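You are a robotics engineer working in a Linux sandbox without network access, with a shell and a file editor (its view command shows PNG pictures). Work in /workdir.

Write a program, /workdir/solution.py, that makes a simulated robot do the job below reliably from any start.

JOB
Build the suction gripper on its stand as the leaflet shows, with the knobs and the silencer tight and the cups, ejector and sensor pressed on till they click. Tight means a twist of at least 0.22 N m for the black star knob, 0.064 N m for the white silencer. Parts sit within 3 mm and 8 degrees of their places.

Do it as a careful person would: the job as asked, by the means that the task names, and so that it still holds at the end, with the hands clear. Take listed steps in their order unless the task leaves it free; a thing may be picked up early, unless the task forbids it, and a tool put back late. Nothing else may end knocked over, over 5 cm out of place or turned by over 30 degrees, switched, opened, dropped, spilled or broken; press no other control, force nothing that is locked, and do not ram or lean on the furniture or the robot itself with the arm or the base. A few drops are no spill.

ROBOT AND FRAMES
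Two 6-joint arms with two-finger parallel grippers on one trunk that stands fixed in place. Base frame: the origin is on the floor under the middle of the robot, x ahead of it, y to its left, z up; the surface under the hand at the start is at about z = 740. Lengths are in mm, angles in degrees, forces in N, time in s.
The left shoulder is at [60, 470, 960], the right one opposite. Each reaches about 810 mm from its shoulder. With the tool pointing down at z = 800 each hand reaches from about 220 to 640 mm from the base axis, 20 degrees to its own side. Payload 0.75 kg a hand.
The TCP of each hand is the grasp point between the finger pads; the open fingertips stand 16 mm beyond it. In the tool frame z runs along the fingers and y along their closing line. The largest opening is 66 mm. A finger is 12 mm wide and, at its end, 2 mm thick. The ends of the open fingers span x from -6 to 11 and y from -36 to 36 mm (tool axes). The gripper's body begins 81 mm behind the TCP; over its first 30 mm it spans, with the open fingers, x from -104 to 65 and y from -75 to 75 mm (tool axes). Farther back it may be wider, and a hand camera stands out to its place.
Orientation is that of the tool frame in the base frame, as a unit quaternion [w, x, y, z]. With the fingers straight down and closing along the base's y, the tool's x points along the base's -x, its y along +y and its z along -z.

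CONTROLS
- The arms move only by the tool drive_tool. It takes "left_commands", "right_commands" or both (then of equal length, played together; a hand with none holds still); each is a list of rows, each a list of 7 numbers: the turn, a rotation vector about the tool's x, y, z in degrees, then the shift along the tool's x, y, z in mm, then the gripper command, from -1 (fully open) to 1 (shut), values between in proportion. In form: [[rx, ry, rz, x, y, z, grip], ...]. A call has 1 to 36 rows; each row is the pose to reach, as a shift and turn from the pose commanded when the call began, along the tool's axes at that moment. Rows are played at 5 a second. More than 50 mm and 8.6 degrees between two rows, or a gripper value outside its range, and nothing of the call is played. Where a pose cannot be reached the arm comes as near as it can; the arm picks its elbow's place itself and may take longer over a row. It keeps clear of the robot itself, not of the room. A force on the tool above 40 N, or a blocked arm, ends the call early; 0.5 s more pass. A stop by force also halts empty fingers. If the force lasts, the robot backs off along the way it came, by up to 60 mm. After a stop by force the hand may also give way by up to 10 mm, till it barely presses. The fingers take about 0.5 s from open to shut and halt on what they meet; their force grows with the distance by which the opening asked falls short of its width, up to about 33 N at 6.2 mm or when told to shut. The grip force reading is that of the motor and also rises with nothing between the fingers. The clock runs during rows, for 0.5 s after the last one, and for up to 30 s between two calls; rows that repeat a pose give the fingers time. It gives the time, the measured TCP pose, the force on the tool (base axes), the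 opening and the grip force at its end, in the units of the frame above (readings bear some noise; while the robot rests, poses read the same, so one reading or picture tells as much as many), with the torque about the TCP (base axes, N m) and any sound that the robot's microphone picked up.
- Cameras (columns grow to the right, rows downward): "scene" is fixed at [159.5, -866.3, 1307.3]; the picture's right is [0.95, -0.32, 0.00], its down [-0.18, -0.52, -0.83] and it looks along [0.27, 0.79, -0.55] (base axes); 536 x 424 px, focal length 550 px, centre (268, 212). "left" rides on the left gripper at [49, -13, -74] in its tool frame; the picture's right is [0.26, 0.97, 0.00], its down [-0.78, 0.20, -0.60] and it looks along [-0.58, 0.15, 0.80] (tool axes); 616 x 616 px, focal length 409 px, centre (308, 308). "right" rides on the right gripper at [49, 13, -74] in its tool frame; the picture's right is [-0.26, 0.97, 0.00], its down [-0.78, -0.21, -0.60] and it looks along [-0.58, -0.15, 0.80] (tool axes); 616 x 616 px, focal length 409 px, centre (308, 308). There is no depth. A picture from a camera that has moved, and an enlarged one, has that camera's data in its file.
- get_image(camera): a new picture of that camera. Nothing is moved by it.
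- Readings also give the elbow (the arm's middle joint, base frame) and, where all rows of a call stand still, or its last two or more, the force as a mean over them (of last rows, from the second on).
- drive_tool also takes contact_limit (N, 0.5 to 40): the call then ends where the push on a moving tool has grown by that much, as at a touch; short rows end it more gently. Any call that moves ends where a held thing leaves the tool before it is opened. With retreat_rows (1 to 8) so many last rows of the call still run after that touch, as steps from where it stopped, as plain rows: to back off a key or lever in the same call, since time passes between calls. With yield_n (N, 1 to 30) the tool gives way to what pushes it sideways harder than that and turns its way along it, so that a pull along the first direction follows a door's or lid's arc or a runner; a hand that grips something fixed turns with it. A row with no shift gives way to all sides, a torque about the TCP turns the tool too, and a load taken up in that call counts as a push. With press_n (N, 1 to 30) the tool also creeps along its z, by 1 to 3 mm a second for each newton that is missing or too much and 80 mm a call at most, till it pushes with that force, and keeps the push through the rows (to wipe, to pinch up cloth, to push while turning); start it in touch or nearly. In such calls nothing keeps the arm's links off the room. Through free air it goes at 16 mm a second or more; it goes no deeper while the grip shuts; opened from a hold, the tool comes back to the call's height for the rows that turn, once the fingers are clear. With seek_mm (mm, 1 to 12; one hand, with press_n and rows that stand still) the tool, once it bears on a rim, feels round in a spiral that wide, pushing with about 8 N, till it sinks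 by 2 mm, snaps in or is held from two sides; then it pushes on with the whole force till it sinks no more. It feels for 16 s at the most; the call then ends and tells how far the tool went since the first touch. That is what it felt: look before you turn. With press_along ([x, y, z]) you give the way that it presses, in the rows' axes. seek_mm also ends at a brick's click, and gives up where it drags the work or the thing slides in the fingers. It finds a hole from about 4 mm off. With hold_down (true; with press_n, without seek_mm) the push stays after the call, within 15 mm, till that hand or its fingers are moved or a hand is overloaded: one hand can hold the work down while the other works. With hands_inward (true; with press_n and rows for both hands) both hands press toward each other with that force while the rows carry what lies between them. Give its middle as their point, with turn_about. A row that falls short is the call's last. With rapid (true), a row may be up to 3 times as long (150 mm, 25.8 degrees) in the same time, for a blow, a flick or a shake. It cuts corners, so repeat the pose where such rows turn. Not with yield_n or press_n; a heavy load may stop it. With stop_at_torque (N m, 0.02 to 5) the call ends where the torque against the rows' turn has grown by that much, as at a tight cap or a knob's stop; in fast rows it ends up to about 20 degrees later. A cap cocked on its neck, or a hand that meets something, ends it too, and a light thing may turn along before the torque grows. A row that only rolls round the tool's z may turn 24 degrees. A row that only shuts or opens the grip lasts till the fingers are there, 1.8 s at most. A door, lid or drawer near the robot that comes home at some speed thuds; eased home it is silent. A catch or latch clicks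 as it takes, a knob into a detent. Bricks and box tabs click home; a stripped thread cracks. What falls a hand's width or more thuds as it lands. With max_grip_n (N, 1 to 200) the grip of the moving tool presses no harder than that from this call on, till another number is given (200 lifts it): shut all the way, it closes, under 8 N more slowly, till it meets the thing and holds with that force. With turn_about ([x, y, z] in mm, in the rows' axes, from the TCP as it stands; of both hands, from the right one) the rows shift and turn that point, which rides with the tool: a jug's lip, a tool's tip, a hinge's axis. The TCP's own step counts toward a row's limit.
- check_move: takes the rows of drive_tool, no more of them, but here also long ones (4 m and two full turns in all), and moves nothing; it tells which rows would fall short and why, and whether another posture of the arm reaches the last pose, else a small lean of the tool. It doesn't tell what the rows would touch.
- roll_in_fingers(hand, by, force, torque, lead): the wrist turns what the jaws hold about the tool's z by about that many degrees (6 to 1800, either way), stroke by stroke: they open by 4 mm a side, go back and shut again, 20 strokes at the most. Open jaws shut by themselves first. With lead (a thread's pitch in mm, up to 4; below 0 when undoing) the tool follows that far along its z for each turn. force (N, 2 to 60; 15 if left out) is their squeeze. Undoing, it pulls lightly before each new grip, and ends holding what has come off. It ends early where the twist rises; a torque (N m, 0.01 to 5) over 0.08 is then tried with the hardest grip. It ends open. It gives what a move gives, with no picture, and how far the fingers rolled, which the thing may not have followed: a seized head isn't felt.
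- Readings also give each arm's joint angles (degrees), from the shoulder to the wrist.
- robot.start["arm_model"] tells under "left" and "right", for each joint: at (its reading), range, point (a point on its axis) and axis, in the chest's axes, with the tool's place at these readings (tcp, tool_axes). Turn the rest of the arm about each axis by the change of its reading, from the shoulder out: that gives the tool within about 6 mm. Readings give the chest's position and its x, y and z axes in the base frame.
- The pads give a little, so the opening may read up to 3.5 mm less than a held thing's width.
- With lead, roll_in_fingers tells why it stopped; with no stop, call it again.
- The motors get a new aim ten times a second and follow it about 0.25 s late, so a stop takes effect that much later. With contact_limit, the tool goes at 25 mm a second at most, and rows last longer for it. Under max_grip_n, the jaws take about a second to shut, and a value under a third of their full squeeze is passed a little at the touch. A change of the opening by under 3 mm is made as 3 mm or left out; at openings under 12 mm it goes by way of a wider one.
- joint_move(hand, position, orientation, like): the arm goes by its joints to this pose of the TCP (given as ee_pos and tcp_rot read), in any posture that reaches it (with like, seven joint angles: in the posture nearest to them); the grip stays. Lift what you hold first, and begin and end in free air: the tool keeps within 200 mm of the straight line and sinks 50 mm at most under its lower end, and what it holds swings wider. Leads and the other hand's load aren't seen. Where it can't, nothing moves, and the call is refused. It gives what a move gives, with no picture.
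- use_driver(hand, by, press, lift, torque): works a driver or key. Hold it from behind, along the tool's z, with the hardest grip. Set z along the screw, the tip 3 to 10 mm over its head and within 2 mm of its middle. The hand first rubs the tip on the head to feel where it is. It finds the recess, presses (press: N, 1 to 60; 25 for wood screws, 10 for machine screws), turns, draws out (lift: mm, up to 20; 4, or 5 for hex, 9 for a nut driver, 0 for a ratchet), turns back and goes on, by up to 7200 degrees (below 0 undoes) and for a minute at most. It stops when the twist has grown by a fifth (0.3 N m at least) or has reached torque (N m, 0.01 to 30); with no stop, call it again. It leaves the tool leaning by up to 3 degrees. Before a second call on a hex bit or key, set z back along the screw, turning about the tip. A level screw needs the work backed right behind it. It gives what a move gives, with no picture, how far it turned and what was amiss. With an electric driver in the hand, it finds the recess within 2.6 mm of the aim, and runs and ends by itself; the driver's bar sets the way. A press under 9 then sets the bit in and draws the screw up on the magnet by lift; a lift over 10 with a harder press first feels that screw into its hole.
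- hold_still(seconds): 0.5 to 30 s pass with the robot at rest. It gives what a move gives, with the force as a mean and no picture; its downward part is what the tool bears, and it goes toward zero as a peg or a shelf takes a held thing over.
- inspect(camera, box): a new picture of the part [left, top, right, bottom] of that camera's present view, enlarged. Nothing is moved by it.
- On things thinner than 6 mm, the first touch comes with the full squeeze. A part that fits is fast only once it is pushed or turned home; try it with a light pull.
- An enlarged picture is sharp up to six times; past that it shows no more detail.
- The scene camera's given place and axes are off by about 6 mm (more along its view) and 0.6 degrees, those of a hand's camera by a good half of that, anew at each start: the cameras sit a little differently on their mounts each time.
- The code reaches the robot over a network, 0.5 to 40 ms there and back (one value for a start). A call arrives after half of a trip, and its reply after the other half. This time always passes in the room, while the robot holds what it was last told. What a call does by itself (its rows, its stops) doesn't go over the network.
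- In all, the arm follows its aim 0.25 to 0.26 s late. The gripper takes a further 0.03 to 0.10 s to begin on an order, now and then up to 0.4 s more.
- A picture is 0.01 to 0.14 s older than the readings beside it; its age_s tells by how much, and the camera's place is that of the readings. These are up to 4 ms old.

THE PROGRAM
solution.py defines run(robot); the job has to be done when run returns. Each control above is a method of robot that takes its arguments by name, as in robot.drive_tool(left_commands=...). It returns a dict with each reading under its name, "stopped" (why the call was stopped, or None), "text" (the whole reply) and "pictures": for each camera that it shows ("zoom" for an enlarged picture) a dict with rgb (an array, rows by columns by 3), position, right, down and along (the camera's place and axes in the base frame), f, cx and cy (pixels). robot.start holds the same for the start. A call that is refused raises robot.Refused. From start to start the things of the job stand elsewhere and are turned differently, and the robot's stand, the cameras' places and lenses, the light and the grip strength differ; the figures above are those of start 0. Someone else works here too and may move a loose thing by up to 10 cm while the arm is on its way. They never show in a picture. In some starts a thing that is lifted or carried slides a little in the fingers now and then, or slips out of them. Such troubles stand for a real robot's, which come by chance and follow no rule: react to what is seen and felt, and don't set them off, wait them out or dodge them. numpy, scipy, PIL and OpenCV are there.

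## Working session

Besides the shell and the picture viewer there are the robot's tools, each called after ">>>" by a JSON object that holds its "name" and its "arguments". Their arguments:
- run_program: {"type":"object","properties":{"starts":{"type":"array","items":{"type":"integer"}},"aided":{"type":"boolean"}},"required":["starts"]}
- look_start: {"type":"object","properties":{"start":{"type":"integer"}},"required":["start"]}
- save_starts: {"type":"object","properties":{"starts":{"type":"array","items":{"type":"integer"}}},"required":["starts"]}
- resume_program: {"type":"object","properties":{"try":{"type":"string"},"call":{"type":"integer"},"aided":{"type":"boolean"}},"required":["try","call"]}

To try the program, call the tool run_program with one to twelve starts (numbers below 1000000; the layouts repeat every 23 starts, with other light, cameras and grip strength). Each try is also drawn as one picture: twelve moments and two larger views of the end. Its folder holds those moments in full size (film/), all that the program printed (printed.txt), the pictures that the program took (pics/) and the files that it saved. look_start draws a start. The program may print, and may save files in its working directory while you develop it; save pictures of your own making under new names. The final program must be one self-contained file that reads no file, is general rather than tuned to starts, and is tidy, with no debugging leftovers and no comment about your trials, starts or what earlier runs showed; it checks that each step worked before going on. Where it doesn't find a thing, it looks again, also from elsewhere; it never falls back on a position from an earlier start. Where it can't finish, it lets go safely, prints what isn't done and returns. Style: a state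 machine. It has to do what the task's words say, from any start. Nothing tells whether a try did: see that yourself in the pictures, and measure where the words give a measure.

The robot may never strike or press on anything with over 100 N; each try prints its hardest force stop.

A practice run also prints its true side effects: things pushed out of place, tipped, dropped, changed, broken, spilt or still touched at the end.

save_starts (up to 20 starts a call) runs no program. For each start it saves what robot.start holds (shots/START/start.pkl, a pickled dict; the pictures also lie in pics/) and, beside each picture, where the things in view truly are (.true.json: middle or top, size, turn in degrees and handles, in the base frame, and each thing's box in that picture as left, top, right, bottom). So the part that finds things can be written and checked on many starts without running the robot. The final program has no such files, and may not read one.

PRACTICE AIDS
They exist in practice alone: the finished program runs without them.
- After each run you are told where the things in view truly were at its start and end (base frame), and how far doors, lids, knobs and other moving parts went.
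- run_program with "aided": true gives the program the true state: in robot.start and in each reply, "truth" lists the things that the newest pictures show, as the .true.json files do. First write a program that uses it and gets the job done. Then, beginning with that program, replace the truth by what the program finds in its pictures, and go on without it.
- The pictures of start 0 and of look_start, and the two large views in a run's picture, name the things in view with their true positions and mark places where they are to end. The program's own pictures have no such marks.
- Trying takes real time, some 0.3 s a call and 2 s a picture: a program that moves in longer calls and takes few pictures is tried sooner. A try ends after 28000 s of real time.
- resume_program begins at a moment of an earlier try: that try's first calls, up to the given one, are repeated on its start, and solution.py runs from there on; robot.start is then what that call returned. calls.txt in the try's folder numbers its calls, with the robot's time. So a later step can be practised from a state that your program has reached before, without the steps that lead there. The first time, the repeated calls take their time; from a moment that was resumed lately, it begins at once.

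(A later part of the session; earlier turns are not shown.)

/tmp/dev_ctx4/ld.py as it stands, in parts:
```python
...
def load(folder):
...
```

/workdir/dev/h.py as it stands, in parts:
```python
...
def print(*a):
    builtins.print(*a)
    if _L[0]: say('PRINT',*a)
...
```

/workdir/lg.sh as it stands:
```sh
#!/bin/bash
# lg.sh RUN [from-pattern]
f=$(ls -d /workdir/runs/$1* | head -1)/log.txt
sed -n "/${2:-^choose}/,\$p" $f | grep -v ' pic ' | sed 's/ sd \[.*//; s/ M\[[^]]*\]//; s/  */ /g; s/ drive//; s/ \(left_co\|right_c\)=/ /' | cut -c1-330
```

```bash
cd /workdir && cat dev/p5_world.py dev/p6_find.py
```

```text
# ---------------------------------------------------------------- what is where

CELL = 10.0  # the table is mapped in cells of this size
CELLS = np.stack(np.broadcast_arrays(np.arange(170, 800, CELL)[:, None], np.arange(-640, 690, CELL), TABLE), axis=-1)
TABLE_COLOUR = np.array([145.0, 152.0, 148.5])  # each camera is balanced to show the table like this


class Part:
    def __init__(self, kind, place):
        self.kind, self.place = kind, place

    @property
    def body(self):
        return SHAPES[self.kind], self.place

    @property
    def middle(self):
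        return apply(self.place, (0, 0, HEIGHTS[self.kind] / 2))


class Obstacles:
    """Convex solids in the base frame, for clearance checks."""

    def __init__(self, bodies):
        corners = [apply(place, solid.corners) for solids, place in bodies for solid in solids]
        self.low, self.high = (np.array([pick(c, 0) for c in corners]).reshape(-1, 3) for pick in (np.min, np.max))
        self.planes = [solid.planes @ inv(place) for solids, place in bodies for solid in solids]

    def clearance(self, points, enough):
        """The least distance of the points from the solids, if that is less than enough."""
        gap = enough
        overlap = (self.high > points.min(0) - gap) & (self.low < points.max(0) + gap)
        for index in np.flatnonzero(overlap.all(1)):
            near = points[points[:, 2] < self.high[index, 2] + gap]
            near = near[np.all((near > self.low[index] - gap) & (near < self.high[index] + gap), axis=1)]
            if len(near):
                gap = min(gap, (near @ self.planes[index][:, :3].T + self.planes[index][:, 3]).max(1).min())
        return gap


class World:
    """What is known of the stand, the leaflet, the table and the parts."""

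    def __init__(self):
        self.stand = self.leaflet = None
        self.loose, self.fitted = [], {}
        self.sights = []  # pictures of the stand with their fits
        self.seen, self.table = np.zeros((2, *CELLS.shape[:2]), bool)

    def furniture(self):
        things = [(STAND, self.stand), (LEAFLET, self.leaflet)]
        return [thing for thing in things if thing[1] is not None] + [part.body for part in self.fitted.values()]

    def obstacles(self, without=None):
        return Obstacles(self.furniture() + [part.body for part in self.loose if part is not without])

    def seat_pose(self, seat):
        return (self.fitted[seat.base].place if seat.base else self.stand) @ seat.place

    def observe(self, view):
        """Brings the map of the table and the list of loose parts up to date; gives the parts in the picture."""
        finder = Finder(view, self)
        shown, pixels = self.cells_in(view)
        dark = cv2.morphologyEx(np.uint8(finder.looks[..., 2] < -0.15), cv2.MORPH_OPEN, np.ones((45, 45)))
        self.seen |= shown & (view.sample(dark, pixels) == 0)
        self.table |= shown & (view.sample(np.uint8(finder.bare & finder.near & ~finder.plate), pixels) > 0)
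        unconfirmed, found = list(self.loose), []
        for part in finder.search():
            alike = [old for old in unconfirmed if old.kind == part.kind]
            old = min(alike, key=lambda old: norm(old.middle - part.middle), default=None)
            if old is None or norm(old.middle - part.middle) > (60 if part.kind == "arm" else 16):
                self.loose.append(part)
                old = part
            else:
                unconfirmed.remove(old)
                if part.doubt < max(1.2 * old.doubt, 330):
                    vars(old).update(vars(part))
            found.append(old)
        for old in unconfirmed:
            if finder.is_gone(old) or any(norm(old.middle - part.middle) < 12 and part.doubt < old.doubt for part in found):
                self.loose.remove(old)
        return found

    def calibrate(self):
        """Finds the stand's place and the arms' joint offsets and camera mounts that explain all pictures of the stand."""
        arms = list(dict.fromkeys(view.arm for view, _ in self.sights))
        noise = np.diag(np.square([0.08, 0.08, 0.08, 0.4, 0.4, 0.4]))
        weights = [np.linalg.inv(np.linalg.cholesky(np.linalg.inv(fit.information) + noise)) for _, fit in self.sights]
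        first, beam = self.stand, shift(z=BEAM)

        def errors(values):
            self.stand, priors = first @ pose((*values[:2], 0), turn(values[2] * EZ)), [values[:3] / 100]
            for arm, (offsets, change) in zip(arms, values[3:].reshape(-1, 2, 6)):
                tips = shift(*apply(inv(arm.seen_mount), TIP))
                arm.offsets, arm.mount = offsets, arm.seen_mount @ tips @ step(change) @ inv(tips)
                priors += [offsets / 3, change / (0.4, 0.4, 0.4, 0.1, 0.12, 0.8)]
            misses = [weight @ step_vector(inv(view.camera @ fit.place @ beam) @ self.stand @ beam)
                      for (view, fit), weight in zip(self.sights, weights)]
            return np.concatenate(misses + priors)

        start = np.concatenate([np.zeros(3)] + [np.r_[arm.offsets, np.zeros(6)] for arm in arms])
        errors(least_squares(errors, start, loss="soft_l1", f_scale=2, xtol=1e-4).x)

    def find_leaflet(self, views):
        """Searches behind the stand for the outline of a sheet that is brighter and warmer than its surroundings."""
        width, rise = SHEET[0] / 2 * EY, unit(SHEET_RISE)
        shares = np.linspace(0.05, 0.95, 8)[:, None]
        rims = [(-width + 2 * shares * width, rise)] + [(side * width + shares * SHEET_RISE, -side * EY) for side in (1, -1)]
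        inner, outer = (np.vstack([rim + side * 7 * inward for rim, inward in rims]) for side in (1, -1))
        feet = np.array([(x, y, 0) for x in np.arange(160, 400, 6.0) for y in np.arange(-180, 181, 6.0)])
        yaws = np.arange(-16, 17, 2.0)
        merit = np.zeros((len(yaws), len(feet)))
        for view in views:
            paper = cv2.GaussianBlur(view.looks @ np.float32([1.5, 0.5, 1]), (0, 0), 1.0)
            paper[view.hidden(view.bodies([(STAND, self.stand)]), 4)] = np.nan
            paper[[0, -1]] = paper[:, [0, -1]] = np.nan
            for row, yaw in zip(merit, yaws):
                inside, outside = (view.sample(paper, view.pixels(apply(self.stand, feet[:, None] + apply(spin(z=yaw), rim))))
                                   for rim in (inner, outer))
                row += np.nansum(np.tanh((inside - outside) / 0.1), axis=1)
        best, foot = np.unravel_index(merit.argmax(), merit.shape)
        self.leaflet = self.stand @ pose(feet[foot], turn(yaws[best] * EZ))

    def off_plate(self, points):
        """How far points lie outside the edge of the stand's plate, seen from above."""
        return (abs(apply(inv(self.stand), points)[..., :2]) - (90, 180)).max(-1)

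    def in_range(self, points, margin=0.0):
        """Whether points lie in the region round the stand that is searched for parts."""
        return np.all(abs(apply(inv(self.stand), points)[..., :2] - (110, 0)) < np.add((310, 650), margin), axis=-1)

    def wanted(self):
        """The cells where parts can lie in sight: not under the stand, nor behind the leaflet."""
        beside = (self.off_plate(CELLS) > 10) & self.in_range(CELLS, -15)
        on_leaflet = apply(inv(self.leaflet), CELLS)
        behind = (on_leaflet[..., 0] > -15) & (abs(on_leaflet[..., 1]) < SHEET[0] / 2 + 15 + 0.4 * on_leaflet[..., 0])
        return beside & ~behind

    def cells_in(self, view):
        """Which cells of the table a picture shows well, and their pixels."""
        pixels = view.pixels(CELLS)
        sight = view.camera[:3, 3] - CELLS
        shown = view.inside(pixels, 16) & (norm(sight, axis=-1) < np.minimum(640, 1.7 * sight[..., 2]))
        hidden = view.hidden(view.bodies(), 16) | view.hidden(view.bodies(self.furniture()), 4)
        return shown & (view.sample(np.uint8(hidden), pixels) == 0), pixels

    def balance(self, views):
        """Sets one camera's colour gains by the table beside the stand."""
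        beside = np.all(abs(apply(inv(self.stand), CELLS)[..., :2] - (40, 0)) < (160, 400), axis=-1)
        colours = []
        for view in views:
            shown, pixels = self.cells_in(view)
            colours.append(view.sample(view.rgb, pixels)[shown & beside])
        views[0].arm.gains = TABLE_COLOUR / np.median(np.vstack(colours), axis=0)
        for view in views:
            view.balance(view.arm.gains)


def find_mount(views):
    """The place of a hand's camera in the tool frame, from the open fingers that all its pictures share."""
    view, shared = copy.copy(views[0]), np.percentile([each.rgb for each in views], 70, axis=0)
    guess, tips = inv(view.arm.given_mount), finger_tips(OPEN, "black")

    def refine(start, reaches):
        return Fit(view, tips, guess, [0.35, 0.35, 0.35, 4, 4, 4], [(finger_roots(OPEN), start)], reaches, start=start)

    view.rgb = np.clip(shared, *np.outer((0.45, 0.7), np.median(shared, axis=(0, 1))))
    view.balance(view.arm.gains)
    fits = [refine(refine(shift(*move) @ guess, (24, 14, 8)).place, (4, 2)) for move in itertools.product((-7, 0, 7), repeat=3)]
    view.rgb = shared
    view.balance(view.arm.gains)
    return inv(refine(max(fits, key=lambda fit: fit.support - 0.2 * fit.error).place, (3, 2, 2)).place)


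def find_stand(view):
    """Searches a picture for the black ring and frame on the beam and fits the whole stand there."""
    size, half = 1.5, 50
    grid = np.stack(np.broadcast_arrays(np.arange(150, 700, size), np.arange(-480, 480, size)[:, None], TABLE + BEAM + 4), -1)
    light = view.sample(view.light, view.pixels(grid))
    around = cv2.morphologyEx(light, cv2.MORPH_CLOSE, np.ones((11, 11)))
    lines = cv2.GaussianBlur((around - light) / (around + 30), (0, 0), 1.5)
    window = (2 * half + 1,) * 2
    level = np.sqrt(np.maximum(cv2.blur(lines ** 2, window) - cv2.blur(lines, window) ** 2, 0) + 4e-4)[half:-half, half:-half]
    marks = [(x, FRAME_Y + y, 0) for x, y in ((13, 30), (-13, 30), (-13, -30), (13, -30))] + [(0, RING_Y, 0)]
    found = []
    for yaw in range(0, 360, 5):
        *frame, ring = np.int32(np.round(apply(spin(z=yaw), marks)[:, :2] / size + half))
        pattern = cv2.circle(cv2.polylines(np.zeros(window, np.float32), [np.array(frame)], True, 1.0, 2), tuple(ring), 8, 1.0, 3)
        pattern = cv2.GaussianBlur(pattern, (0, 0), 1.5)
        _, score, _, (column, row) = cv2.minMaxLoc(cv2.matchTemplate(lines, pattern, cv2.TM_CCOEFF) / level / pattern.std())
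        found.append((score, yaw, *grid[row + half, column + half, :2]))
    _, yaw, x, y = max(found)
    guess = inv(view.camera) @ pose((x, y, TABLE), turn(yaw * EZ))
    fit = Fit(view, STAND, guess, [5, 5, 5, 5, 5, 20], view.bodies(), (12, 9, 6, 4, 3, 2), shift(z=BEAM))
    return fit if fit.support > 0.6 and fit.count > 120 else None


# ---------------------------------------------------------------- finding the loose parts

# The materials that give the parts away, in the order of the search, with the least area of a patch in mm^2.
CLUES = {"red": (600, ["arm"]), "blue": (200, ["cup"]), "grey": (300, ["ejector"]), "black": (60, ["knob", "silencer"]),
         "brass": (40, ["sensor", "collar"]), "green": (50, ["spring"])}
LYING = ("sensor", "silencer", "ejector")  # these are more likely to lie than to stand


def background(view, mask):
    """The look of a plain surface that fills most of a mask, spread smoothly over the picture."""
    small, mask = (cv2.resize(np.float32(image), None, fx=1 / 8, fy=1 / 8, interpolation=cv2.INTER_AREA)
                   for image in (view.looks, mask))
    ground = np.median(small[mask >= min(0.99, mask.max())], axis=0)
    for width, tolerance in ((10, (0.06, 0.07, 0.12)), (6, (0.025, 0.03, 0.05))):
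        weight = np.float32((mask > 0.99) & np.all(abs(small - ground) < tolerance, axis=-1))[..., None]
        total = cv2.GaussianBlur(small * weight, (0, 0), width) + 1e-3 * ground
        ground = total / (cv2.GaussianBlur(weight, (0, 0), width)[..., None] + 1e-3)
    return cv2.resize(ground, tuple(view.size))


def material_scores(looks):
    """For each material, how much each pixel looks like it (1) or not (-1), given its difference from the ground."""
    def ramp(values, low, high):
        return np.clip(2 * (values - low) / (high - low) - 1, -1, 1)

    red, yellow, light = cv2.split(looks)
    plain = ramp(np.hypot(red, yellow), 0.26, 0.16)
    rules = {
        "red": [ramp(red - yellow, 0.05, 0.35), ramp(red, 0.25, 0.55)],
        "blue": [ramp(yellow, -0.3, -0.55), ramp(red, -0.1, -0.25)],
        "navy": [ramp(yellow, -0.08, -0.25), ramp(red, -0.35, -0.2)],
        "green": [ramp(red, -0.02, -0.11), ramp(yellow, -0.12, -0.02)],
        "brass": [ramp(yellow, 0.14, 0.32), ramp(yellow - red, -0.1, 0.1), ramp(red, -0.05, 0.05)],
        "black": [ramp(light, -0.1, -0.2), plain],
        "white": [ramp(red + 0.6 * light, 0.0, 0.04), plain],
        "steel": [ramp(red + 0.3 * yellow + 0.15 * abs(light), 0.012, 0.04), plain, ramp(light, -0.4, -0.3)],
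        "grey": [ramp(0.4 * np.minimum(red, 0.03) - yellow, 0.02, 0.06), plain, ramp(light, -0.3, -0.2)],
    }
    scores = {material: np.minimum.reduce(terms) for material, terms in rules.items()}
    glare = np.minimum.reduce([ramp(light, 0.03, 0.07), ramp(yellow + red, 0.04, 0.1), np.full_like(light, 0.6)])
    shade = np.minimum.reduce([ramp(light, -0.04, -0.1), ramp(red - yellow, 0.0, 0.03), plain, np.full_like(light, 0.3)])
    return dict(scores, yellow=scores["brass"], brass=np.maximum(scores["brass"], glare),
                unknown=np.maximum(scores["brass"], 0.5),
                grey=np.maximum(scores["grey"], shade),
                green=cv2.morphologyEx(scores["green"], cv2.MORPH_CLOSE, np.ones((7, 7))))


def level_frame(part):
    """A level frame at a part's middle, given in the part."""
    return inv(part.place) @ pose(part.middle)


class Finder:
    """Searches a hand's picture for the parts that rest on the table or on the stand's plate."""

    def __init__(self, view, world):
        self.view, self.world = view, world
        load = [] if view.arm.load is None else [(SHAPES[view.arm.load.kind], view.tool @ view.arm.load.place)]
        self.things = view.bodies(world.furniture() + load)
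        fingers, (_, stand), *rest = self.things
        self.free = ~view.hidden([fingers, (STAND[1:], stand), *rest], 3)
        self.plate = view.hidden([(STAND[:1], stand)], 0)
        grid = np.stack(np.meshgrid(*map(np.arange, view.size)), axis=-1)
        self.near = world.in_range(view.on_level(grid, TABLE + 10), 15)
        self.looks = view.looks - background(view, self.free & self.near & ~self.plate)
        self.looks[self.plate] = (view.looks - background(view, self.free & self.plate))[self.plate]
        self.bare = np.all(abs(self.looks) < (0.03, 0.04, 0.13), axis=-1) & self.free
        self.scores = {material: score * self.free for material, score in material_scores(self.looks).items()}

    def compare(self, kind, places, reach):
        """Shifts each candidate place to where the picture shows its materials best; gives the best of them all."""
        view, solids = self.view, SHAPES[kind]
        materials = list(dict.fromkeys(solid.material for solid in solids))
        middles = np.array([apply(place, (0, 0, HEIGHTS[kind] / 2)) for place in places])
        to_camera = inv(view.camera)
        centre, depth = view.pixels(middles.mean(0)), apply(to_camera, middles.mean(0))[2]
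        zoom = min(1.0, (0.5 if kind == "arm" else 1.0) * depth / view.f)
        outlines = [[(view.project(apply(to_camera @ place, solid.corners)) - centre) * zoom for solid in solids]
                    for place in places]
        half = int(min(200, max(abs(points).max() for outline in outlines for points in outline))) + 2
        border = int(reach * view.f / depth * zoom) + 1
        warp, size = np.c_[np.eye(2) * zoom, half + border - centre * zoom], (2 * (half + border) + 1,) * 2
        scores = cv2.warpAffine(cv2.merge([self.scores[material] for material in materials]), warp, size)
        best = (-np.inf,)
        for place, middle, outline in zip(places, middles, outlines):
            sketch = np.zeros((2 * half + 1, 2 * half + 1, len(materials)), np.float32)
            centres = np.array([apply(place, solid.corners.mean(0)) for solid in solids])
            for index in np.argsort(centres[:, 2] - 0.1 * apply(to_camera, centres)[:, 2]):
                colour = [float(material == solids[index].material) for material in materials]
                cv2.fillConvexPoly(sketch, cv2.convexHull(np.int32((outline[index] + half) * 16)), colour, shift=4)
            _, merit, _, corner = cv2.minMaxLoc(cv2.matchTemplate(scores, sketch, cv2.TM_CCORR))
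            if merit > best[0]:
                best = merit, sketch.sum(2), corner, place, middle
        merit, sketch, (left, top), place, middle = best
        free = cv2.warpAffine(np.float32(self.free), warp, size)[top:top + len(sketch), left:left + len(sketch)]
        moved = view.on_level(view.pixels(middle) + (np.array([left, top]) - border) / zoom, middle[2])
        part, shown = Part(kind, shift(*moved - middle) @ place), (free * sketch).sum()
        part.merit, part.match, part.shown = merit / zoom ** 2, merit / max(shown, 1.0), shown / max(sketch.sum(), 1.0)
        return part

    def explain(self, kind, clue, pixel):
        """The resting pose of a kind of part that best explains a patch of its telling material."""
        marks = [solid.corners.mean(0) for solid in SHAPES[kind] if solid.material.replace("yellow", "brass") == clue]
        floors = [TABLE] + [TABLE + PLATE] * bool(self.world.off_plate(self.view.on_level(pixel, TABLE + PLATE + 6)) < 0)
        options = []
        for floor, (index, rest) in itertools.product(floors, enumerate(RESTS[kind])):
            period = PERIODS.get(kind, 1) if abs(rest[2, 2]) > 0.9 else 180 if kind in REVERSIBLE else 360
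            places = []
            for yaw in range(0, period, 6 if kind == "arm" else 15):
                mark = apply(spin(z=yaw) @ rest, np.mean(marks, axis=0))
                places.append(shift(*self.view.on_level(pixel, floor + mark[2]) - mark) @ spin(z=yaw) @ rest)
            part = self.compare(kind, places, 50 if kind == "arm" else 10)
            if (self.world.off_plate(part.middle) < 0) == (floor > TABLE) and self.world.in_range(part.middle):
                part.rest = index
                options.append(part)
        return options

    def refine(self, part):
        """Fits a part's outline to the edges in the picture, and rates how well they bear it out."""
        view = self.view
        rocking = 6.0 if part.rest and part.kind in ("arm", "knob", "cup") else 0.4
        guess = inv(view.camera) @ part.place
        reach = np.clip(2.5 * view.f / guess[2, 3], 4, 12) * (2 if part.kind == "arm" else 1)
        fit = Fit(view, SHAPES[part.kind], guess, [rocking, rocking, 10, 6, 6, 1.5], self.things,
                  (reach, reach * 0.6, 3, 2), level_frame(part), spacing=3.0)
        part.place, part.support = view.camera @ fit.place, fit.support
        sight = view.camera[:3, 3] - part.middle
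        part.doubt = norm(sight) ** 2 / sight[2] / (part.shown * max(fit.support, 0.1))
        return fit.support - 0.3 * min(fit.error, 2)

    def identify(self, clue, pixel):
        """The part that a patch of a telling material belongs to, if any."""
        options = [part for kind in CLUES[clue][1] for part in self.explain(kind, clue, pixel)]
        most = max([part.merit for part in options], default=0)
        rated = []
        for part in options:
            usual = part.rest == (part.kind in LYING)
            whole = part.shown > (0.45 if usual and part.kind == "arm" else 0.7 if usual else 0.85)
            if part.merit > (0.4 if usual else 0.6) * most and part.match > 0.2:
                rating = self.refine(part) + 0.6 * part.merit / most + usual * min(part.doubt, 600) / 1500
                rated.append((rating, len(rated), part if whole and part.support > 0.45 else None))
        return max(rated)[2] if rated else None

    def is_gone(self, part):
        """Whether the picture shows the bare ground where a part was."""
        sight = self.view.camera[:3, 3] - part.middle
        if norm(sight) > min(640, 1.8 * sight[2]) or not self.view.inside(self.view.pixels(part.middle), 10):
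            return False
        covered = self.view.hidden(self.view.bodies([part.body])[1:], 0)
        empty = self.bare & (abs(self.looks[..., 2]) < 0.06)
        return empty[covered].sum() > 0.8 * max(covered.sum(), 1) and self.compare(part.kind, [part.place], 7).match < 0

    def search(self):
        view, found, taken = self.view, [], np.zeros_like(self.free)
        for clue, (least, _) in CLUES.items():
            patches = cv2.morphologyEx(np.uint8((self.scores[clue] > 0.35) & self.near), cv2.MORPH_CLOSE, np.ones((5, 5)))
            for _ in range(2):
                _, labels, stats, centres = cv2.connectedComponentsWithStats(patches & ~taken)
                for label in 1 + np.argsort(-stats[1:, 4])[:12]:
                    sight = view.camera[:3, 3] - view.on_level(centres[label], TABLE + 10)
                    area = stats[label, 4] * (norm(sight) / view.f) ** 2
                    plausible = norm(sight) < min(700, 1.9 * sight[2]) and least < area < 3000 + 20 * least
                    part = self.identify(clue, centres[label]) if plausible else None
                    if part:
                        covered = view.hidden(view.bodies([part.body])[1:], 3)
                        around = (cv2.dilate(np.uint8(covered), np.ones((21, 21))) > covered) & self.free & ~taken
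                    if part and self.bare[around].sum() > 0.45 * around.sum():
                        found.append(part)
                        taken |= covered
                        for score in self.scores.values():
                            score[covered] = np.minimum(score[covered], 0)
                    else:
                        patches[labels == label] = 0
        return found
```

```bash
cd /workdir && cat dev/p8_plan.py dev/h.py sm.py
```

```text
# ---------------------------------------------------------------- seats and grasps

class Seat:
    """Where one part belongs, in the frame of the stand or of the part on another seat."""

    def __init__(self, name, kind, base, place, entry):
        self.name, self.kind, self.base, self.place = name, kind, base, place
        self.entry = entry  # how high above the seat the part first meets what it goes onto


def leaflet_steps():
    """The seats in the order of the leaflet; within one step the order is free."""
    ends = {"left": STUD_Y, "right": -STUD_Y}
    steps = [[Seat(f"{end} cross arm", "arm", None, shift(0, y, BEAM), 25) for end, y in ends.items()],
             [Seat(f"{end} star knob", "knob", None, shift(0, y, BEAM + BAR), 25 - BAR) for end, y in ends.items()],
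             [Seat("sensor", "sensor", None, shift(0, RING_Y, BEAM), 12),
              Seat("ejector", "ejector", None, shift(0, FRAME_Y, BEAM) @ spin(z=90), 5.5)],
             [Seat("silencer", "silencer", "ejector", shift(z=26), 9)]]
    height = BAR
    for kind in ("spring", "collar", "cup"):
        steps.append([Seat(f"{end} {pin} {kind}", kind, f"{end} cross arm", shift(x, 0, height), PIN_TOP - height)
                      for end in ends for pin, x in (("far", PIN_X), ("near", -PIN_X))])
        height += HEIGHTS[kind]
    return steps


STEPS = leaflet_steps()
SCREWED, PRESSED = ("knob", "silencer"), ("sensor", "ejector", "cup")

# Where each part can be pinched: point, heading of the hand, width, depths of the pinch, cost, extra cost at the seat.
PINCHES = {
    "arm": [((x, 0, 8), 0, 26, (4,), abs(x) / 25, 0) for x in (0, 25, -25)]
    + [((PIN_X, 0, 24), yaw, 8, (9,), 2, np.inf) for yaw in (90, -90)],
    "knob": [((0, 0, 20), 0, 34, (9, 5), 0, 0)],
    "sensor": [((0, 0, 31), 0, 18, (9, 4), 0, 0)],
    "ejector": [((0, 0, 18), 0, 22, (9,), 0, 0), ((0, 0, 16), 90, 56, (8, 5), 0.5, 1)],
    "silencer": [((0, 0, 23), 0, 18, (9, 4), 0, 0)],
    "spring": [((0, 0, 15), 0, 13, (8, 4, 1.5), 0, 0)],
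    "collar": [((0, 0, 7), 0, 16, (4.5, 2.5), 0, 0)],
    "cup": [((0, 0, 21.5), 0, 30, (9, 4), 0, 0)],
}
LEANS = np.array([0, 4, 8, 15, 22, 30, 38, 45, 52, 60, 75, 90, 110, 128, 135, 142, 160, 180])
# The lean of the hand against the part that costs as much at the seat as a third of a regrasp.
SEAT_LEANS = {"arm": 12, "knob": 3, "silencer": 3, "sensor": 15, "ejector": 15, "cup": 15, "spring": 20, "collar": 20}
REGRASP = 3.0  # cost of putting a part down and taking it anew
RISE = 28.0  # the open fingers wait this high above a pinch
HOVER = 16.0  # a part waits this high above what it goes onto
HAND_HULL = hand_points(40)[ConvexHull(hand_points(40)).vertices]


class Grasp:
    """One way to hold a part: the tool's poses in the part's frame that the part's symmetry makes alike."""

    def __init__(self, kind, pinch, lean, depth):
        point, yaw, self.width, depths, cost, at_seat = pinch
        self.lean = lean
        self.pad = np.array([0.0 if kind in SCREWED and abs(lean) < 10 else 2.5, 0, TIP[2] - depth])
        tool = tool_down(point, yaw) @ spin(y=lean) @ shift(*-self.pad)
        self.tools = np.array([spin(z=angle) @ tool for angle in range(0, 360, PERIODS.get(kind, 15))])
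        self.rise = RISE + 26 * (self.width < 10)  # a pin stands far up between the fingers
        self.cost = cost + 0.15 * (depths[0] - depth)
        self.seat_cost = at_seat + (lean / SEAT_LEANS[kind]) ** 2 if abs(lean) <= (22 if kind in SCREWED else 45) else np.inf


class Move:
    """One pick and place: an arm, a grasp, the tool's poses in the part's frame at both ends, and the goal."""

    def __init__(self, arm, grasp, pick, put, openings, goal, seated, cost):
        self.arm, self.grasp, self.pick, self.put = arm, grasp, pick, put
        self.openings, self.goal, self.seated, self.cost = openings, goal, seated, cost


class Planner:
    """Finds the cheapest series of moves that takes a part to its seat, by way of free spots on the table if need be."""

    def __init__(self, world, arms, part, seat, unrest):
        self.world, self.arms, self.seat = world, arms, seat
        bottom = apply(part.place, SKINS[part.kind])[:, 2].min()
        floor = next((level for level in (TABLE, TABLE + PLATE) if abs(level - bottom) < 5.5), bottom)
        self.part = Part(part.kind, shift(z=floor - bottom) @ part.place)
        self.obstacles = world.obstacles(without=part)
        self.upright = part.place[2, 2] > 0.9
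        leans = np.unique(np.r_[LEANS, -LEANS[:-1]])
        self.grasps = [Grasp(part.kind, pinch, lean, depth) for pinch in PINCHES[part.kind] for depth in pinch[3]
                       for lean in leans[abs(leans) <= (52 if self.upright else 180)]]
        self.unrest = unrest  # after failures, chance costs bring other grasps into play
        self.random = np.random.default_rng(int(100 * unrest))

    def spots(self):
        """Poses in which the part can be put down on the bare table."""
        kind, places = self.part.kind, []
        radius = norm(SKINS[kind] - (0, 0, HEIGHTS[kind] / 2), axis=1).max() + 14
        table = cv2.morphologyEx(np.uint8(self.world.table), cv2.MORPH_CLOSE, np.ones((5, 5)))
        roomy = cv2.distanceTransform(np.pad(table, 1), cv2.DIST_L2, 3)[1:-1, 1:-1] * CELL > min(radius, 60) + 15
        for centre in CELLS[::4, ::5][roomy[::4, ::5]]:
            if min(norm((centre - arm.chain.shoulder)[:2]) for arm in self.arms) > 600:
                continue
            for rest in RESTS[kind][:1 if self.upright else 2]:
                period = PERIODS.get(kind, 1) if rest[2, 2] > 0.9 else 360
                for yaw in range(0, period, 30):
                    place = shift(*centre) @ spin(z=yaw) @ rest
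                    if self.obstacles.clearance(apply(place, SKINS[kind][::3]), 16.0) >= 16:
                        places.append(place)
        return places

    def price(self, places, rise):
        """Costs by arm, place, grasp and tool pose, as far as reach and the table decide them."""
        holds = np.array([grasp.tools for grasp in self.grasps])
        costs = np.full((len(self.arms), len(places), *holds.shape[:2]), np.inf, np.float32)
        if not len(places):
            return costs
        ups = np.array(places)[:, 2, :3]
        level, down = (np.einsum("pi,gvi->pgv", ups, holds[..., :3, axis]) for axis in (1, 2))
        index = np.nonzero((abs(level) < 0.2) & (down < -0.55))
        tools = np.array(places)[index[0]] @ holds[index[1:]]
        lowest = (tools[:, 2, :3] @ HAND_HULL.T).min(1) + tools[:, 2, 3]
        common = np.where(lowest > TABLE + 1.4, 1.5 * (1 + down[index]) + 30 * level[index] ** 2, np.inf)
        common += np.array([grasp.cost / 2 for grasp in self.grasps])[index[1]]
        for arm, row in zip(self.arms, costs):
            raised = shift(z=rise) @ tools
            joints, above = arm.solve(tools), arm.solve(raised)
            stretch = np.maximum(arm.stretch(tools), arm.stretch(raised))
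            cost = common + 0.6 * (np.maximum(stretch - 520, 0) / 76) ** 2 + 0.4 * (joints[:, 5] / 180) ** 2
            cost += 0.3 * (joints[:, 3] / 60) ** 2 + np.maximum(25 - joints[:, 4], 0) / 20
            row[index] = np.nan_to_num(cost + 0 * above[:, 0], nan=np.inf, posinf=np.inf)
        return costs

    def squeeze(self, tool, grasp, seated):
        """The best opening of the fingers round the part, and what the nearness of other things costs there."""
        tool, gaps, enough = (shift(z=3) @ tool, (4,), 2.0) if seated else (tool, (7, 3.5), 6.0)
        options = []
        for gap in gaps:
            opening = min(OPEN, grasp.width + 2 * gap)
            fingers = np.vstack([hand_points(width)[:-len(PALM)] for width in (opening, grasp.width)])
            free = min(self.obstacles.clearance(apply(tool, fingers), enough), self.obstacles.clearance(apply(tool, PALM), 14.0) - 8)
            options.append((3 * (1 - free / enough) ** 2 + 0.15 * (gaps[0] - gap) if free > 0.5 else np.inf, opening))
            if free >= enough:
                break
        return min(options)

    def solve(self, places, costs, sources, seats):
        """The first move of the cheapest series; clearances are checked only for the poses that come into question."""
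        holds, best, openings = np.array([grasp.tools for grasp in self.grasps]), costs.min(-1), {}
        for _ in range(1200):
            to_go = np.full(len(places), np.inf, np.float32)
            to_go[sources:sources + seats] = 0
            for _ in range(4 if len(places) > sources + seats else 1):
                finish = (best + to_go[:, None]).min(1)
                to_go = np.minimum(to_go, REGRASP + (best + finish[:, None]).min((0, 2)))
            place, series = int(to_go[:sources].argmin()), []
            total = to_go[place] - REGRASP
            if not np.isfinite(total):
                return None
            while to_go[place] > 0 and len(series) < 8:
                arm, grasp = np.unravel_index((best[:, place] + finish).argmin(), finish.shape)
                goal = int((best[arm, :, grasp] + to_go).argmin())
                series += [(arm, each, grasp, int(costs[arm, each, grasp].argmin())) for each in (place, goal)]
                place = goal
            unchecked = [key for key in dict.fromkeys(series) if key not in openings]
            if not unchecked:
                (arm, source, grasp, pick), (_, goal, _, put) = series[:2]
                return Move(self.arms[arm], self.grasps[grasp], inv(self.part.place) @ places[source] @ holds[grasp, pick],
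                            holds[grasp, put], [openings[key] for key in series[:2]], places[goal], goal < sources + seats, total)
            for key in unchecked:
                extra, openings[key] = self.squeeze(places[key[1]] @ holds[key[2:]], self.grasps[key[2]],
                                                    sources <= key[1] < sources + seats)
                costs[key] += extra
                best[key[:3]] = costs[key[:3]].min()
        return None

    def first_move(self, direct=False):
        part, seat = self.part, self.seat
        sources = [part.place]
        if part.kind in REVERSIBLE and not self.upright:
            sources.append(part.place @ shift(z=HEIGHTS[part.kind]) @ spin(y=180))
        seats = [self.world.seat_pose(seat) @ spin(z=yaw) for yaw in ((0, 20, 40) if part.kind == "knob" else (0,))]
        picks, puts = self.price(sources, RISE), self.price(seats, seat.entry + HOVER)
        puts += np.array([grasp.seat_cost for grasp in self.grasps])[:, None]
        picks += self.unrest * self.random.random(picks.shape)
        puts += self.unrest * self.random.random(puts.shape)
        costs = np.concatenate([picks, puts], axis=1)
        move = self.solve(sources + seats, costs, len(sources), len(seats))
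        if not direct and (move is None or move.cost > REGRASP + 1):
            spots = self.spots()
            costs = np.concatenate([costs, self.price(spots, RISE)], axis=1)
            move = self.solve(sources + seats + spots, costs, len(sources), len(seats)) or move
        return move


# ================= dev harness
import resource,builtins,pickle,time,io,os,sys,traceback
np.set_printoptions(precision=1,suppress=True,linewidth=170)
_L=[None];_N=[0];_NOTES=[];_LAST={}
def say(*a):
    s=' '.join(f'{x:.2f}' if isinstance(x,float) else str(x) for x in a)
    if _L[0]: _L[0].write('      '+s+'\n');_L[0].flush()
    else: print('      '+s)
def print(*a):
    builtins.print(*a)
    if _L[0]: say('PRINT',*a)
def note(tag,view,fit):
    say(tag,'sup',fit.support,'n',fit.count,'err',fit.error,'sd',fit.spread.round(2).tolist())
    if hasattr(fit,'marks'):
        _NOTES.append((_N[0],tag,view.project(apply(fit.place,fit.marks[0])).astype('f4'),fit.marks[3]))
class _P(pickle.Pickler):
    def persistent_id(s,o):
        if isinstance(o,type) and globals().get(o.__name__) is o: return o.__name__
        if isinstance(o,_R): return '@robot'
class _U(pickle.Unpickler):
    def persistent_load(s,i): return s.robot if i=='@robot' else globals()[i]
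class _R:
    def __init__(s,robot): s.r=robot;s.start=robot.start;s.Refused=robot.Refused;s.rec=[];s.job=None
    def __getattr__(s,k):
        f=getattr(s.r,k)
        def call(**kw):
            r=f(**kw);_N[0]+=1;_LAST['r']=r
            if r.get('truth'): _LAST['truth']=r['truth']
            s.rec.append((_N[0],k,{a:({c:{x:y for x,y in p.items() if x!='rgb'} for c,p in b.items()} if a=='pictures' else b) for a,b in r.items()}))
            side=kw.get('hand') or kw.get('camera') or ('left' if 'left_commands' in kw else 'right')
            o={a:(len(b) if a.endswith('commands') else b) for a,b in kw.items() if a not in('hand','camera','press_along')}
            ex=[l for l in r['text'].split('\n') if l.strip() and not l.startswith(('left_','right_','clock','chest','left joints allow','right joints allow','stops so far','stopped in'))] if k!='get_image' else []
            if _L[0] and 'clock' not in r: _L[0].write(f'  {_N[0]} pic {side[0]}\n')
            elif _L[0]:
                _L[0].write(f"  {_N[0]} {r['clock']:.0f}s {k[:5]} {side[0]} {' '.join(f'{a[:7]}={b}' for a,b in o.items())} p{r[side+'_ee_pos']} F{r.get(side+'_mean force',r[side+'_wrist_force'])} M{r[side+'_moment']} w{r[side+'_grip_width']} g{r[side+'_finger_force']} {r['stopped'] or ''} {' | '.join(ex)}\n");_L[0].flush()
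            return r
        return call
def _save(job,state):
    sights,job.world.sights=job.world.sights,[];reps=[a.reply for a in job.arms]
    for a in job.arms: a.reply={k:v for k,v in a.reply.items() if k!='pictures'}
    with open(f'ck_{_N[0]}_{state}.pkl','wb') as f: _P(f).dump((job,state,_N[0]))
    job.world.sights=sights
def _load(path,robot):
    u=_U(open(path,'rb'));u.robot=robot;job,state,_N[0]=u.load();return job,state
def run(robot):
    R=_R(robot);_L[0]=open('log.txt','w')
    SETUP(robot)
    if RESUME and robot.start['clock']>0:
        job,state=_load(RESUME,R)
        for a in job.arms: a.clicked=getattr(a,'clicked',False)
        for k,v in dict(searches=0,failed_state=None).items(): setattr(job,k,getattr(job,k,v))
        R.start=pickle.load(open(os.path.dirname(RESUME)+'/start.pkl','rb'))
    else: job,state=Job(R),'locate_stand'
    pickle.dump(R.start,open('start.pkl','wb'))
    try:
        while state not in('done','stop','give_up') and not STOP(job,state):
            _L[0].write(f"{state} {job.seat.name if job.seat else ''} @{_N[0]}\n")
            if state not in('locate_stand','calibrate','survey'): _save(job,state)
            if state=='grasp': m=job.move;say('move',m.arm.side,'lean',m.grasp.lean,'w',m.grasp.width,m.openings,'pad',m.grasp.pad,'cost',float(m.cost),'seated',m.seated,'at',job.part.middle)
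            state=job.step(state)
        _save(job,state)
    except Exception: print(traceback.format_exc()[-900:])
    finally: pickle.dump((R.rec,_NOTES),open('rec.pkl','wb'))
    print(state,_N[0],len(job.world.fitted),'cpu',round(time.process_time()),'MB',resource.getrusage(0).ru_maxrss//1024)
"""sm.py RUN.. : one line per move"""
import sys,glob,re
for run in sys.argv[1:]:
  for d in sorted(glob.glob(f'/workdir/runs/{run}*')):
    print('==',d.split('/')[-1]);line='';st=''
    def nums(s): return [float(x) for x in re.findall(r'-?\d+\.?\d*(?:e-?\d+)?',s)]
    def f(v): return ','.join(f'{x:.1f}' for x in v)
    for l in open(d+'/log.txt'):
        t=l.strip()
        if not l.startswith(' '):
            st=t.split()[0]
            if st=='approach':
                if line: print(line)
                line=re.sub(r'approach |star |cross ','',t).replace('left ','L').replace('right ','R').replace(' @','@')
            elif st in('recover','look_round','search','finish','set_down','thumb'): line+=' '+st.upper()
        elif t.startswith('move '): w=t.split();line+=f' {w[1][0]}{w[3]}'
        elif re.match(r'(part|load0?|stand|base) sup',t):
            v=nums(t.split('sup')[1])
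            if v[0]<0.7: line+=f' {t.split()[0]}{int(v[0]*100)}/{int(v[1])}'
        elif t.startswith('moved'):
            v=nums(t)
            if max(map(abs,v[3:]))>3: line+=' mv'+f(v[3:])
        elif t.startswith('closed'): v=nums(t);line+=f' w{v[0]:.0f}'+(' pm'+f(v[4:]) if max(map(abs,v[4:]))>2 else '')
        elif t.startswith('in hand'): ih=nums(t)
        elif t.startswith('OFFSET'):
            v=nums(t)
            if st=='insert': line+=' IN'+f(v[:3])+' h'+f([ih[1],ih[3],ih[5]])
            elif st=='align': line+='.'
        elif t.startswith('VERIFY'): v=nums(t);line+=' V'+f(v[3:])
        elif t.startswith('PRINT'): line+=' !'+t.split(': ')[-1][:34]
        elif t.startswith('bite'): v=nums(t);line+=f' b{v[0]:.0f}:{v[1]:.2f}' if v[1]>0.22 else ''
        elif re.match(r'\d+ \d+s',t):
            if 'seek_mm' in t: line+=' SEEK'
            if 'heard' in t: line+=' <'+t.split('heard: ')[1].split()[0]+' '+t.split(' F[')[1].split(']')[0].split(', ')[2]+'>'
            if 'stopped' in t: line+=' STOP('+t.split()[0]+':'+t.split('): ')[-1][:38]+')'
    print(line)
```

```bash
cd /workdir && python3 sm.py 029_start3 029_start5 && ./lg.sh 029_start3 | sed -n '/approach left far cup/,$p' | head -60; cat dev/vn.py; ls runs/029_start3/pics | tail -20
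```

```text
== 029_start3
Rarm@42 r0 w25.. IN0.4,0.2,19.6 h-0.3,1.8,-0.9 stand68/286 V-0.0,0.5,-0.6
Larm@65 l0 w25 pm0.3,1.1,2.1.. IN0.4,0.2,17.7 h-0.3,0.6,-3.0 V0.2,-0.0,-0.5
Rnear spring@91 r0 w12.. IN-0.4,-0.5,39.9 h-1.3,-2.9,1.7 V0.2,-0.3,-0.9
Rfar spring@111 r-4 w11 base68/122.. base53/105 IN0.2,-1.4,40.3 h-1.0,-3.3,0.2 base56/137 V0.2,-1.1,-0.8
Lfar spring@133 l-8 w11.. IN0.8,-0.3,39.5 h-1.0,0.3,1.0 V-0.3,-0.3,-0.9
Lnear spring@155 part56/14 l15 w12 pm-2.3,0.1,2.4 base68/90. base66/85. IN-0.2,0.6,39.8 h-0.2,1.9,-1.4 base33/56 V-0.9,-1.8,0.7
Lnear collar@178 l0 w14 base56/42. base57/44. base68/45 IN0.0,0.0,17.5 h0.0,-0.0,-0.1 base65/58 V0.1,0.2,0.6
Rnear collar@200 r0 w14.. base59/36 IN-1.6,0.3,17.3 h-0.0,1.0,-0.1 base55/50 V-1.2,0.4,-0.0
Rfar collar@223 r-4 w14 base61/100. base56/96. base53/89. IN-0.2,-0.3,16.7 h-0.1,0.9,-0.7 base54/111 V-0.1,-0.2,0.8
Lfar collar@250 l-4 w14 base53/92. base56/105. IN0.5,-0.6,18.6 h-0.1,-0.1,-0.2 base68/142 V-0.2,-0.3,0.2
Rfar cup@273 r0 w17 !the fingers have missed the part RECOVER
Rfar cup@284 r0 w18 !the fingers have missed the part RECOVER
Rfar cup@294 r-4 w17 !the fingers have missed the part RECOVER
Rfar cup@303 r-4 w17 !the fingers have missed the part RECOVER FINISH !left far cup, left near cup, right !PRINT done 315 10 cpu 74 MB 371
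== 029_start5
Larm@54 l0 w25.. IN1.4,0.1,17.6 h-0.4,1.6,-1.7 stand62/313 V1.0,0.2,-1.0
Rarm@75 r0 w25.. IN-0.6,1.1,21.9 h-0.7,2.1,-0.7 stand62/279 V0.4,-0.2,-1.5
Lfar spring@97 l0 w12.. IN0.2,-0.3,38.7 h-0.6,0.7,-0.5 V-0.3,-0.3,-0.1
Lnear spring@121 l0 w12. base67/68. base68/60 IN-0.7,0.4,38.5 h-0.9,-0.3,0.3 V0.5,0.1,-0.3
Rnear spring@143 r-4 w12 load066/27.. IN-0.9,-1.2,39.1 h-3.0,2.4,-3.8 base59/91 V-1.2,0.2,-1.5
Rfar spring@168 l-8 w12.. IN1.4,-1.2,40.2 h-1.1,-2.3,-0.1 V-0.0,-0.2,1.3
Lnear collar@189 l0 w15.. base63/43 IN0.4,0.1,16.5 h-0.2,-1.2,-1.4 V0.1,0.1,1.0
Lfar collar@210 l-4 w14.. stand68/137 IN-0.8,-0.1,16.0 h-0.2,-1.0,-1.9 V-0.5,-0.1,0.9
Rnear collar@229 r-4 w15 base63/78. base64/82. IN0.1,0.1,17.2 h-0.1,1.4,-0.3 V-0.0,0.1,0.6
Rfar collar@251 l-8 w15.. IN-0.4,-0.4,16.9 h-0.1,0.1,-0.5 V-0.4,-0.3,1.0
Lnear cup@274 l0 w18 !the fingers have missed the part RECOVER
Lnear cup@285 l0 w18 !the fingers have missed the part RECOVER
Lnear cup@294 l4 w18 !the fingers have missed the part RECOVER
Lnear cup@304 l-4 w17 !the fingers have missed the part RECOVER FINISH !left far cup, left near cup, right !PRINT done 315 10 cpu 78 MB 371
"""vn.py RUN call[:x0,y0,x1,y1] ...  -> m.png with the fits' marks"""
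import sys,pickle,glob,cv2,numpy as np
from PIL import Image
run=sys.argv[1];run=run if '/' in run else sorted(glob.glob(f'/workdir/runs/{run}*'))[0]
rec,notes=pickle.load(open(run+'/rec.pkl','rb'))
first=rec[0][0]-1
def pic(n):
    fs=sorted(f for f in glob.glob(run+'/pics/*.png') if not f.split('/')[-1].startswith('000'))
    have=[(c,k) for c,_,r in rec for k in r.get('pictures',{})]
    fs=fs[len(fs)-len(have):]
    return np.array(Image.open(fs[[c for c,k in have].index(n)]).convert('RGB'))
if __name__=='__main__':
    S=420;ims=[]
    for a in sys.argv[2:]:
        if a.startswith('s='): S=int(a[2:]);continue
        n,_,b=a.partition(':');raw=n.endswith('r');n=int(n.rstrip('r'));im=pic(n);x0,y0,x1,y1=map(int,b.split(',')) if b else (0,0,616,616)
        k=S/max(x1-x0,y1-y0);im=cv2.resize(im[y0:y1,x0:x1],None,fx=k,fy=k,interpolation=cv2.INTER_AREA if k<1 else cv2.INTER_CUBIC)
        for c,tag,pts,good in notes:
            if c==n and not raw:
                for u,g in zip(pts,good): cv2.circle(im,tuple(np.int32(((u-(x0,y0)+.5)*k-.5)*16)),10,((0,255,255) if tag=='load' else (0,255,0)) if g else (255,0,255),-1,cv2.LINE_AA,4)
        cv2.putText(im,str(n),(3,14),0,.5,(255,255,0),1,cv2.LINE_AA);m=np.zeros((S,S,3),np.uint8);m[:im.shape[0],:im.shape[1]]=im[:S,:S];ims.append(m)
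    cols=min(len(ims),max(1,1300//S));ims+=[0*ims[0]]*(-len(ims)%cols)
    Image.fromarray(np.vstack([np.hstack(ims[i:i+cols]) for i in range(0,len(ims),cols)])).save('/workdir/m.png')
312_left.json
312_left.png
316_left.json
316_left.png
320_right.json
320_right.png
322_right.json
322_right.png
330_right.json
330_right.png
332_right.json
332_right.png
341_right.json
341_right.png
343_right.json
343_right.png
350_right.json
350_right.png
352_right.json
352_right.png
```

```bash
cd /workdir && sed -n '/approach right far cup @273/,$p' runs/029_start3/log.txt | head -40 | cut -c1-260; ls runs/029_start3; python3 - <<'E'
import pickle
rec,notes=pickle.load(open('/workdir/runs/029_start3/rec.pkl','rb'))
for c,k,r in rec:
    if 273<=c<=284 and r.get('truth'):
        print(c,k,[t for t in r['truth'] if 'cup' in str(t.get('name'))][:2])
        break
E
```

```text
approach right far cup @273
  274 624s drive l left_co=28 p[276.9, 466.4, 1074.0] F[5.4, -0.02, 3.38] M[0.05, -0.1, -0.08] w24.0 g0.2  
  275 630s drive r right_c=25 p[322.3, -306.9, 866.7] F[0.09, -1.19, 2.32] M[0.03, -0.08, 0.1] w65.9 g0.0  
  276 pic r
      part sup 1.00 n 57 err 0.16 sd [0.39, 0.39, 4.06, 0.24, 0.16, 0.86]
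      moved [ 0.  -0.  -0.6  0.   0.  -0. ]
grasp right far cup @276
      move right lean 0 w 30 [44, 38] pad [2.5 0.  6.5] cost 0.08 seated True at [ 315.8 -311.2  754.5]
  277 634s drive r right_c=12 p[319.8, -303.6, 798.1] F[1.52, 0.21, 3.12] M[-0.09, 0.04, -0.03] w44.0 g0.1  
  278 pic r
      part sup 1.00 n 84 err 0.21 sd [0.37, 0.38, 2.77, 0.17, 0.11, 0.38]
      moved [ 0.  -0.  -1.  -0.2 -0.2 -0.2]
  279 636s drive r right_c=9 p[320.1, -303.2, 790.4] F[1.99, -0.01, 3.07] M[-0.11, 0.05, 0.17] w44.0 g0.0  
  280 638s drive r right_c=9 p[319.4, -305.3, 788.6] F[1.93, 0.16, 3.37] M[-0.02, 0.1, 0.05] w44.0 g0.0  
  281 640s drive r right_c=7 p[319.5, -305.6, 768.1] F[0.94, 0.29, 3.42] M[0.01, 0.11, -0.04] w44.0 g0.0  
  282 641s drive r right_c=2 max_gri=200 p[319.0, -305.3, 767.7] F[-0.02, 0.88, 3.8] M[0.1, -0.14, -0.01] w17.4 g32.8  
      closed 17.40 [0.2 0.  0.1 0.9 0.6 0.2]
      PRINT right far cup, grasp: the fingers have missed the part
recover right far cup @282
  283 642s drive r right_c=2 p[317.9, -306.3, 767.5] F[-1.94, -1.02, 2.3] M[0.08, -0.08, -0.05] w29.4 g0.1  
  284 644s drive r right_c=8 p[320.3, -303.9, 799.1] F[-1.69, 0.38, -5.67] M[0.07, -0.09, -0.08] w29.4 g0.4  
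approach right far cup @284
  285 648s drive r right_c=13 p[320.2, -305.4, 869.4] F[-0.09, 0.11, -5.12] M[0.02, -0.08, 0.13] w65.9 g0.1  
  286 pic r
      part sup 1.00 n 56 err 0.19 sd [0.4, 0.39, 4.2, 0.27, 0.16, 0.9]
      moved [ 0.  -0.  -1.8 -0.  -0.   0. ]
grasp right far cup @286
      move right lean 0 w 30 [44, 38] pad [2.5 0.  6.5] cost 0.14 seated True at [ 316.5 -310.2  754.6]
  287 652s drive r right_c=12 p[320.8, -306.1, 795.0] F[1.16, 0.8, 3.33] M[-0.08, 0.1, 0.02] w44.0 g0.1  
  288 pic r
      part sup 1.00 n 84 err 0.20 sd [0.37, 0.38, 2.67, 0.17, 0.1, 0.37]
      moved [-0.  -0.  -0.1 -0.2 -0.1  0. ]
  289 654s drive r right_c=9 p[322.4, -304.0, 790.5] F[1.21, 1.29, 3.19] M[-0.1, 0.11, -0.07] w44.0 g0.1  
  290 656s drive r right_c=9 p[320.7, -305.2, 790.2] F[1.87, 0.08, 3.45] M[-0.04, 0.14, 0.04] w44.0 g0.1  
  291 658s drive r right_c=7 p[321.0, -304.8, 768.9] F[1.91, 0.48, 3.51] M[-0.02, 0.12, 0.03] w44.0 g0.1  
  292 659s drive r right_c=2 max_gri=200 p[320.3, -305.3, 768.4] F[-0.33, -0.56, 5.63] M[0.05, -0.09, 0.06] w17.6 g33.2  
      closed 17.60 [ 0.4 -0.  -0.3  0.9 -0.4 -0.2]
      PRINT right far cup, grasp: the fingers have missed the part
recover right far cup @292
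  293 660s drive r right_c=2 p[319.9, -304.6, 768.1] F[0.05, 0.89, 3.43] M[-0.08, 0.05, -0.04] w29.6 g0.1  
calls.txt
ck_101_align.pkl
ck_105_insert.pkl
ck_108_release.pkl
ck_110_verify.pkl
ck_111_approach.pkl
ck_111_choose.pkl
ck_113_grasp.pkl
ck_120_align.pkl
ck_127_insert.pkl
ck_130_release.pkl
ck_132_verify.pkl
ck_133_approach.pkl
ck_133_choose.pkl
ck_137_grasp.pkl
ck_145_align.pkl
ck_149_insert.pkl
ck_152_release.pkl
ck_154_verify.pkl
ck_155_approach.pkl
ck_155_choose.pkl
ck_158_grasp.pkl
ck_165_align.pkl
ck_172_insert.pkl
ck_175_release.pkl
ck_177_verify.pkl
ck_178_approach.pkl
ck_178_choose.pkl
ck_181_grasp.pkl
ck_188_align.pkl
ck_193_insert.pkl
ck_197_release.pkl
ck_199_verify.pkl
ck_200_approach.pkl
ck_200_choose.pkl
ck_204_grasp.pkl
ck_211_align.pkl
ck_217_insert.pkl
ck_220_release.pkl
ck_222_verify.pkl
ck_223_approach.pkl
ck_223_choose.pkl
ck_225_grasp.pkl
ck_234_align.pkl
ck_243_insert.pkl
ck_247_release.pkl
ck_249_verify.pkl
ck_250_approach.pkl
ck_250_choose.pkl
ck_253_grasp.pkl
ck_260_align.pkl
ck_267_insert.pkl
ck_270_release.pkl
ck_272_verify.pkl
ck_273_approach.pkl
ck_273_choose.pkl
ck_276_grasp.pkl
ck_282_recover.pkl
ck_284_approach.pkl
ck_286_grasp.pkl
ck_292_recover.pkl
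ck_294_approach.pkl
ck_296_grasp.pkl
ck_301_recover.pkl
ck_303_approach.pkl
ck_305_grasp.pkl
ck_311_recover.pkl
ck_313_finish.pkl
ck_315_done.pkl
ck_315_report.pkl
ck_42_approach.pkl
ck_42_choose.pkl
ck_45_grasp.pkl
ck_52_align.pkl
ck_59_insert.pkl
ck_62_release.pkl
ck_64_verify.pkl
ck_65_approach.pkl
ck_65_choose.pkl
ck_68_grasp.pkl
ck_76_align.pkl
ck_84_insert.pkl
ck_88_release.pkl
ck_90_verify.pkl
ck_91_approach.pkl
ck_91_choose.pkl
ck_94_grasp.pkl
film
film.png
log.txt
pics
printed.txt
rec.pkl
solution.py
start.pkl
273 get_image [{'name': 'blue suction cup', 'centre': [581.0, -35.0, 754.0], 'size': [30.0, 29.0, 29.0], 'yaw': -156.0, 'tilt': 0, 'foot_top_z': [740.0, 769.0]}, {'name': 'blue suction cup', 'centre': [515.0, -156.0, 754.0], 'size': [30.0, 29.0, 29.0], 'yaw': 140.0, 'tilt': 0, 'foot_top_z': [740.0, 769.0]}]
```

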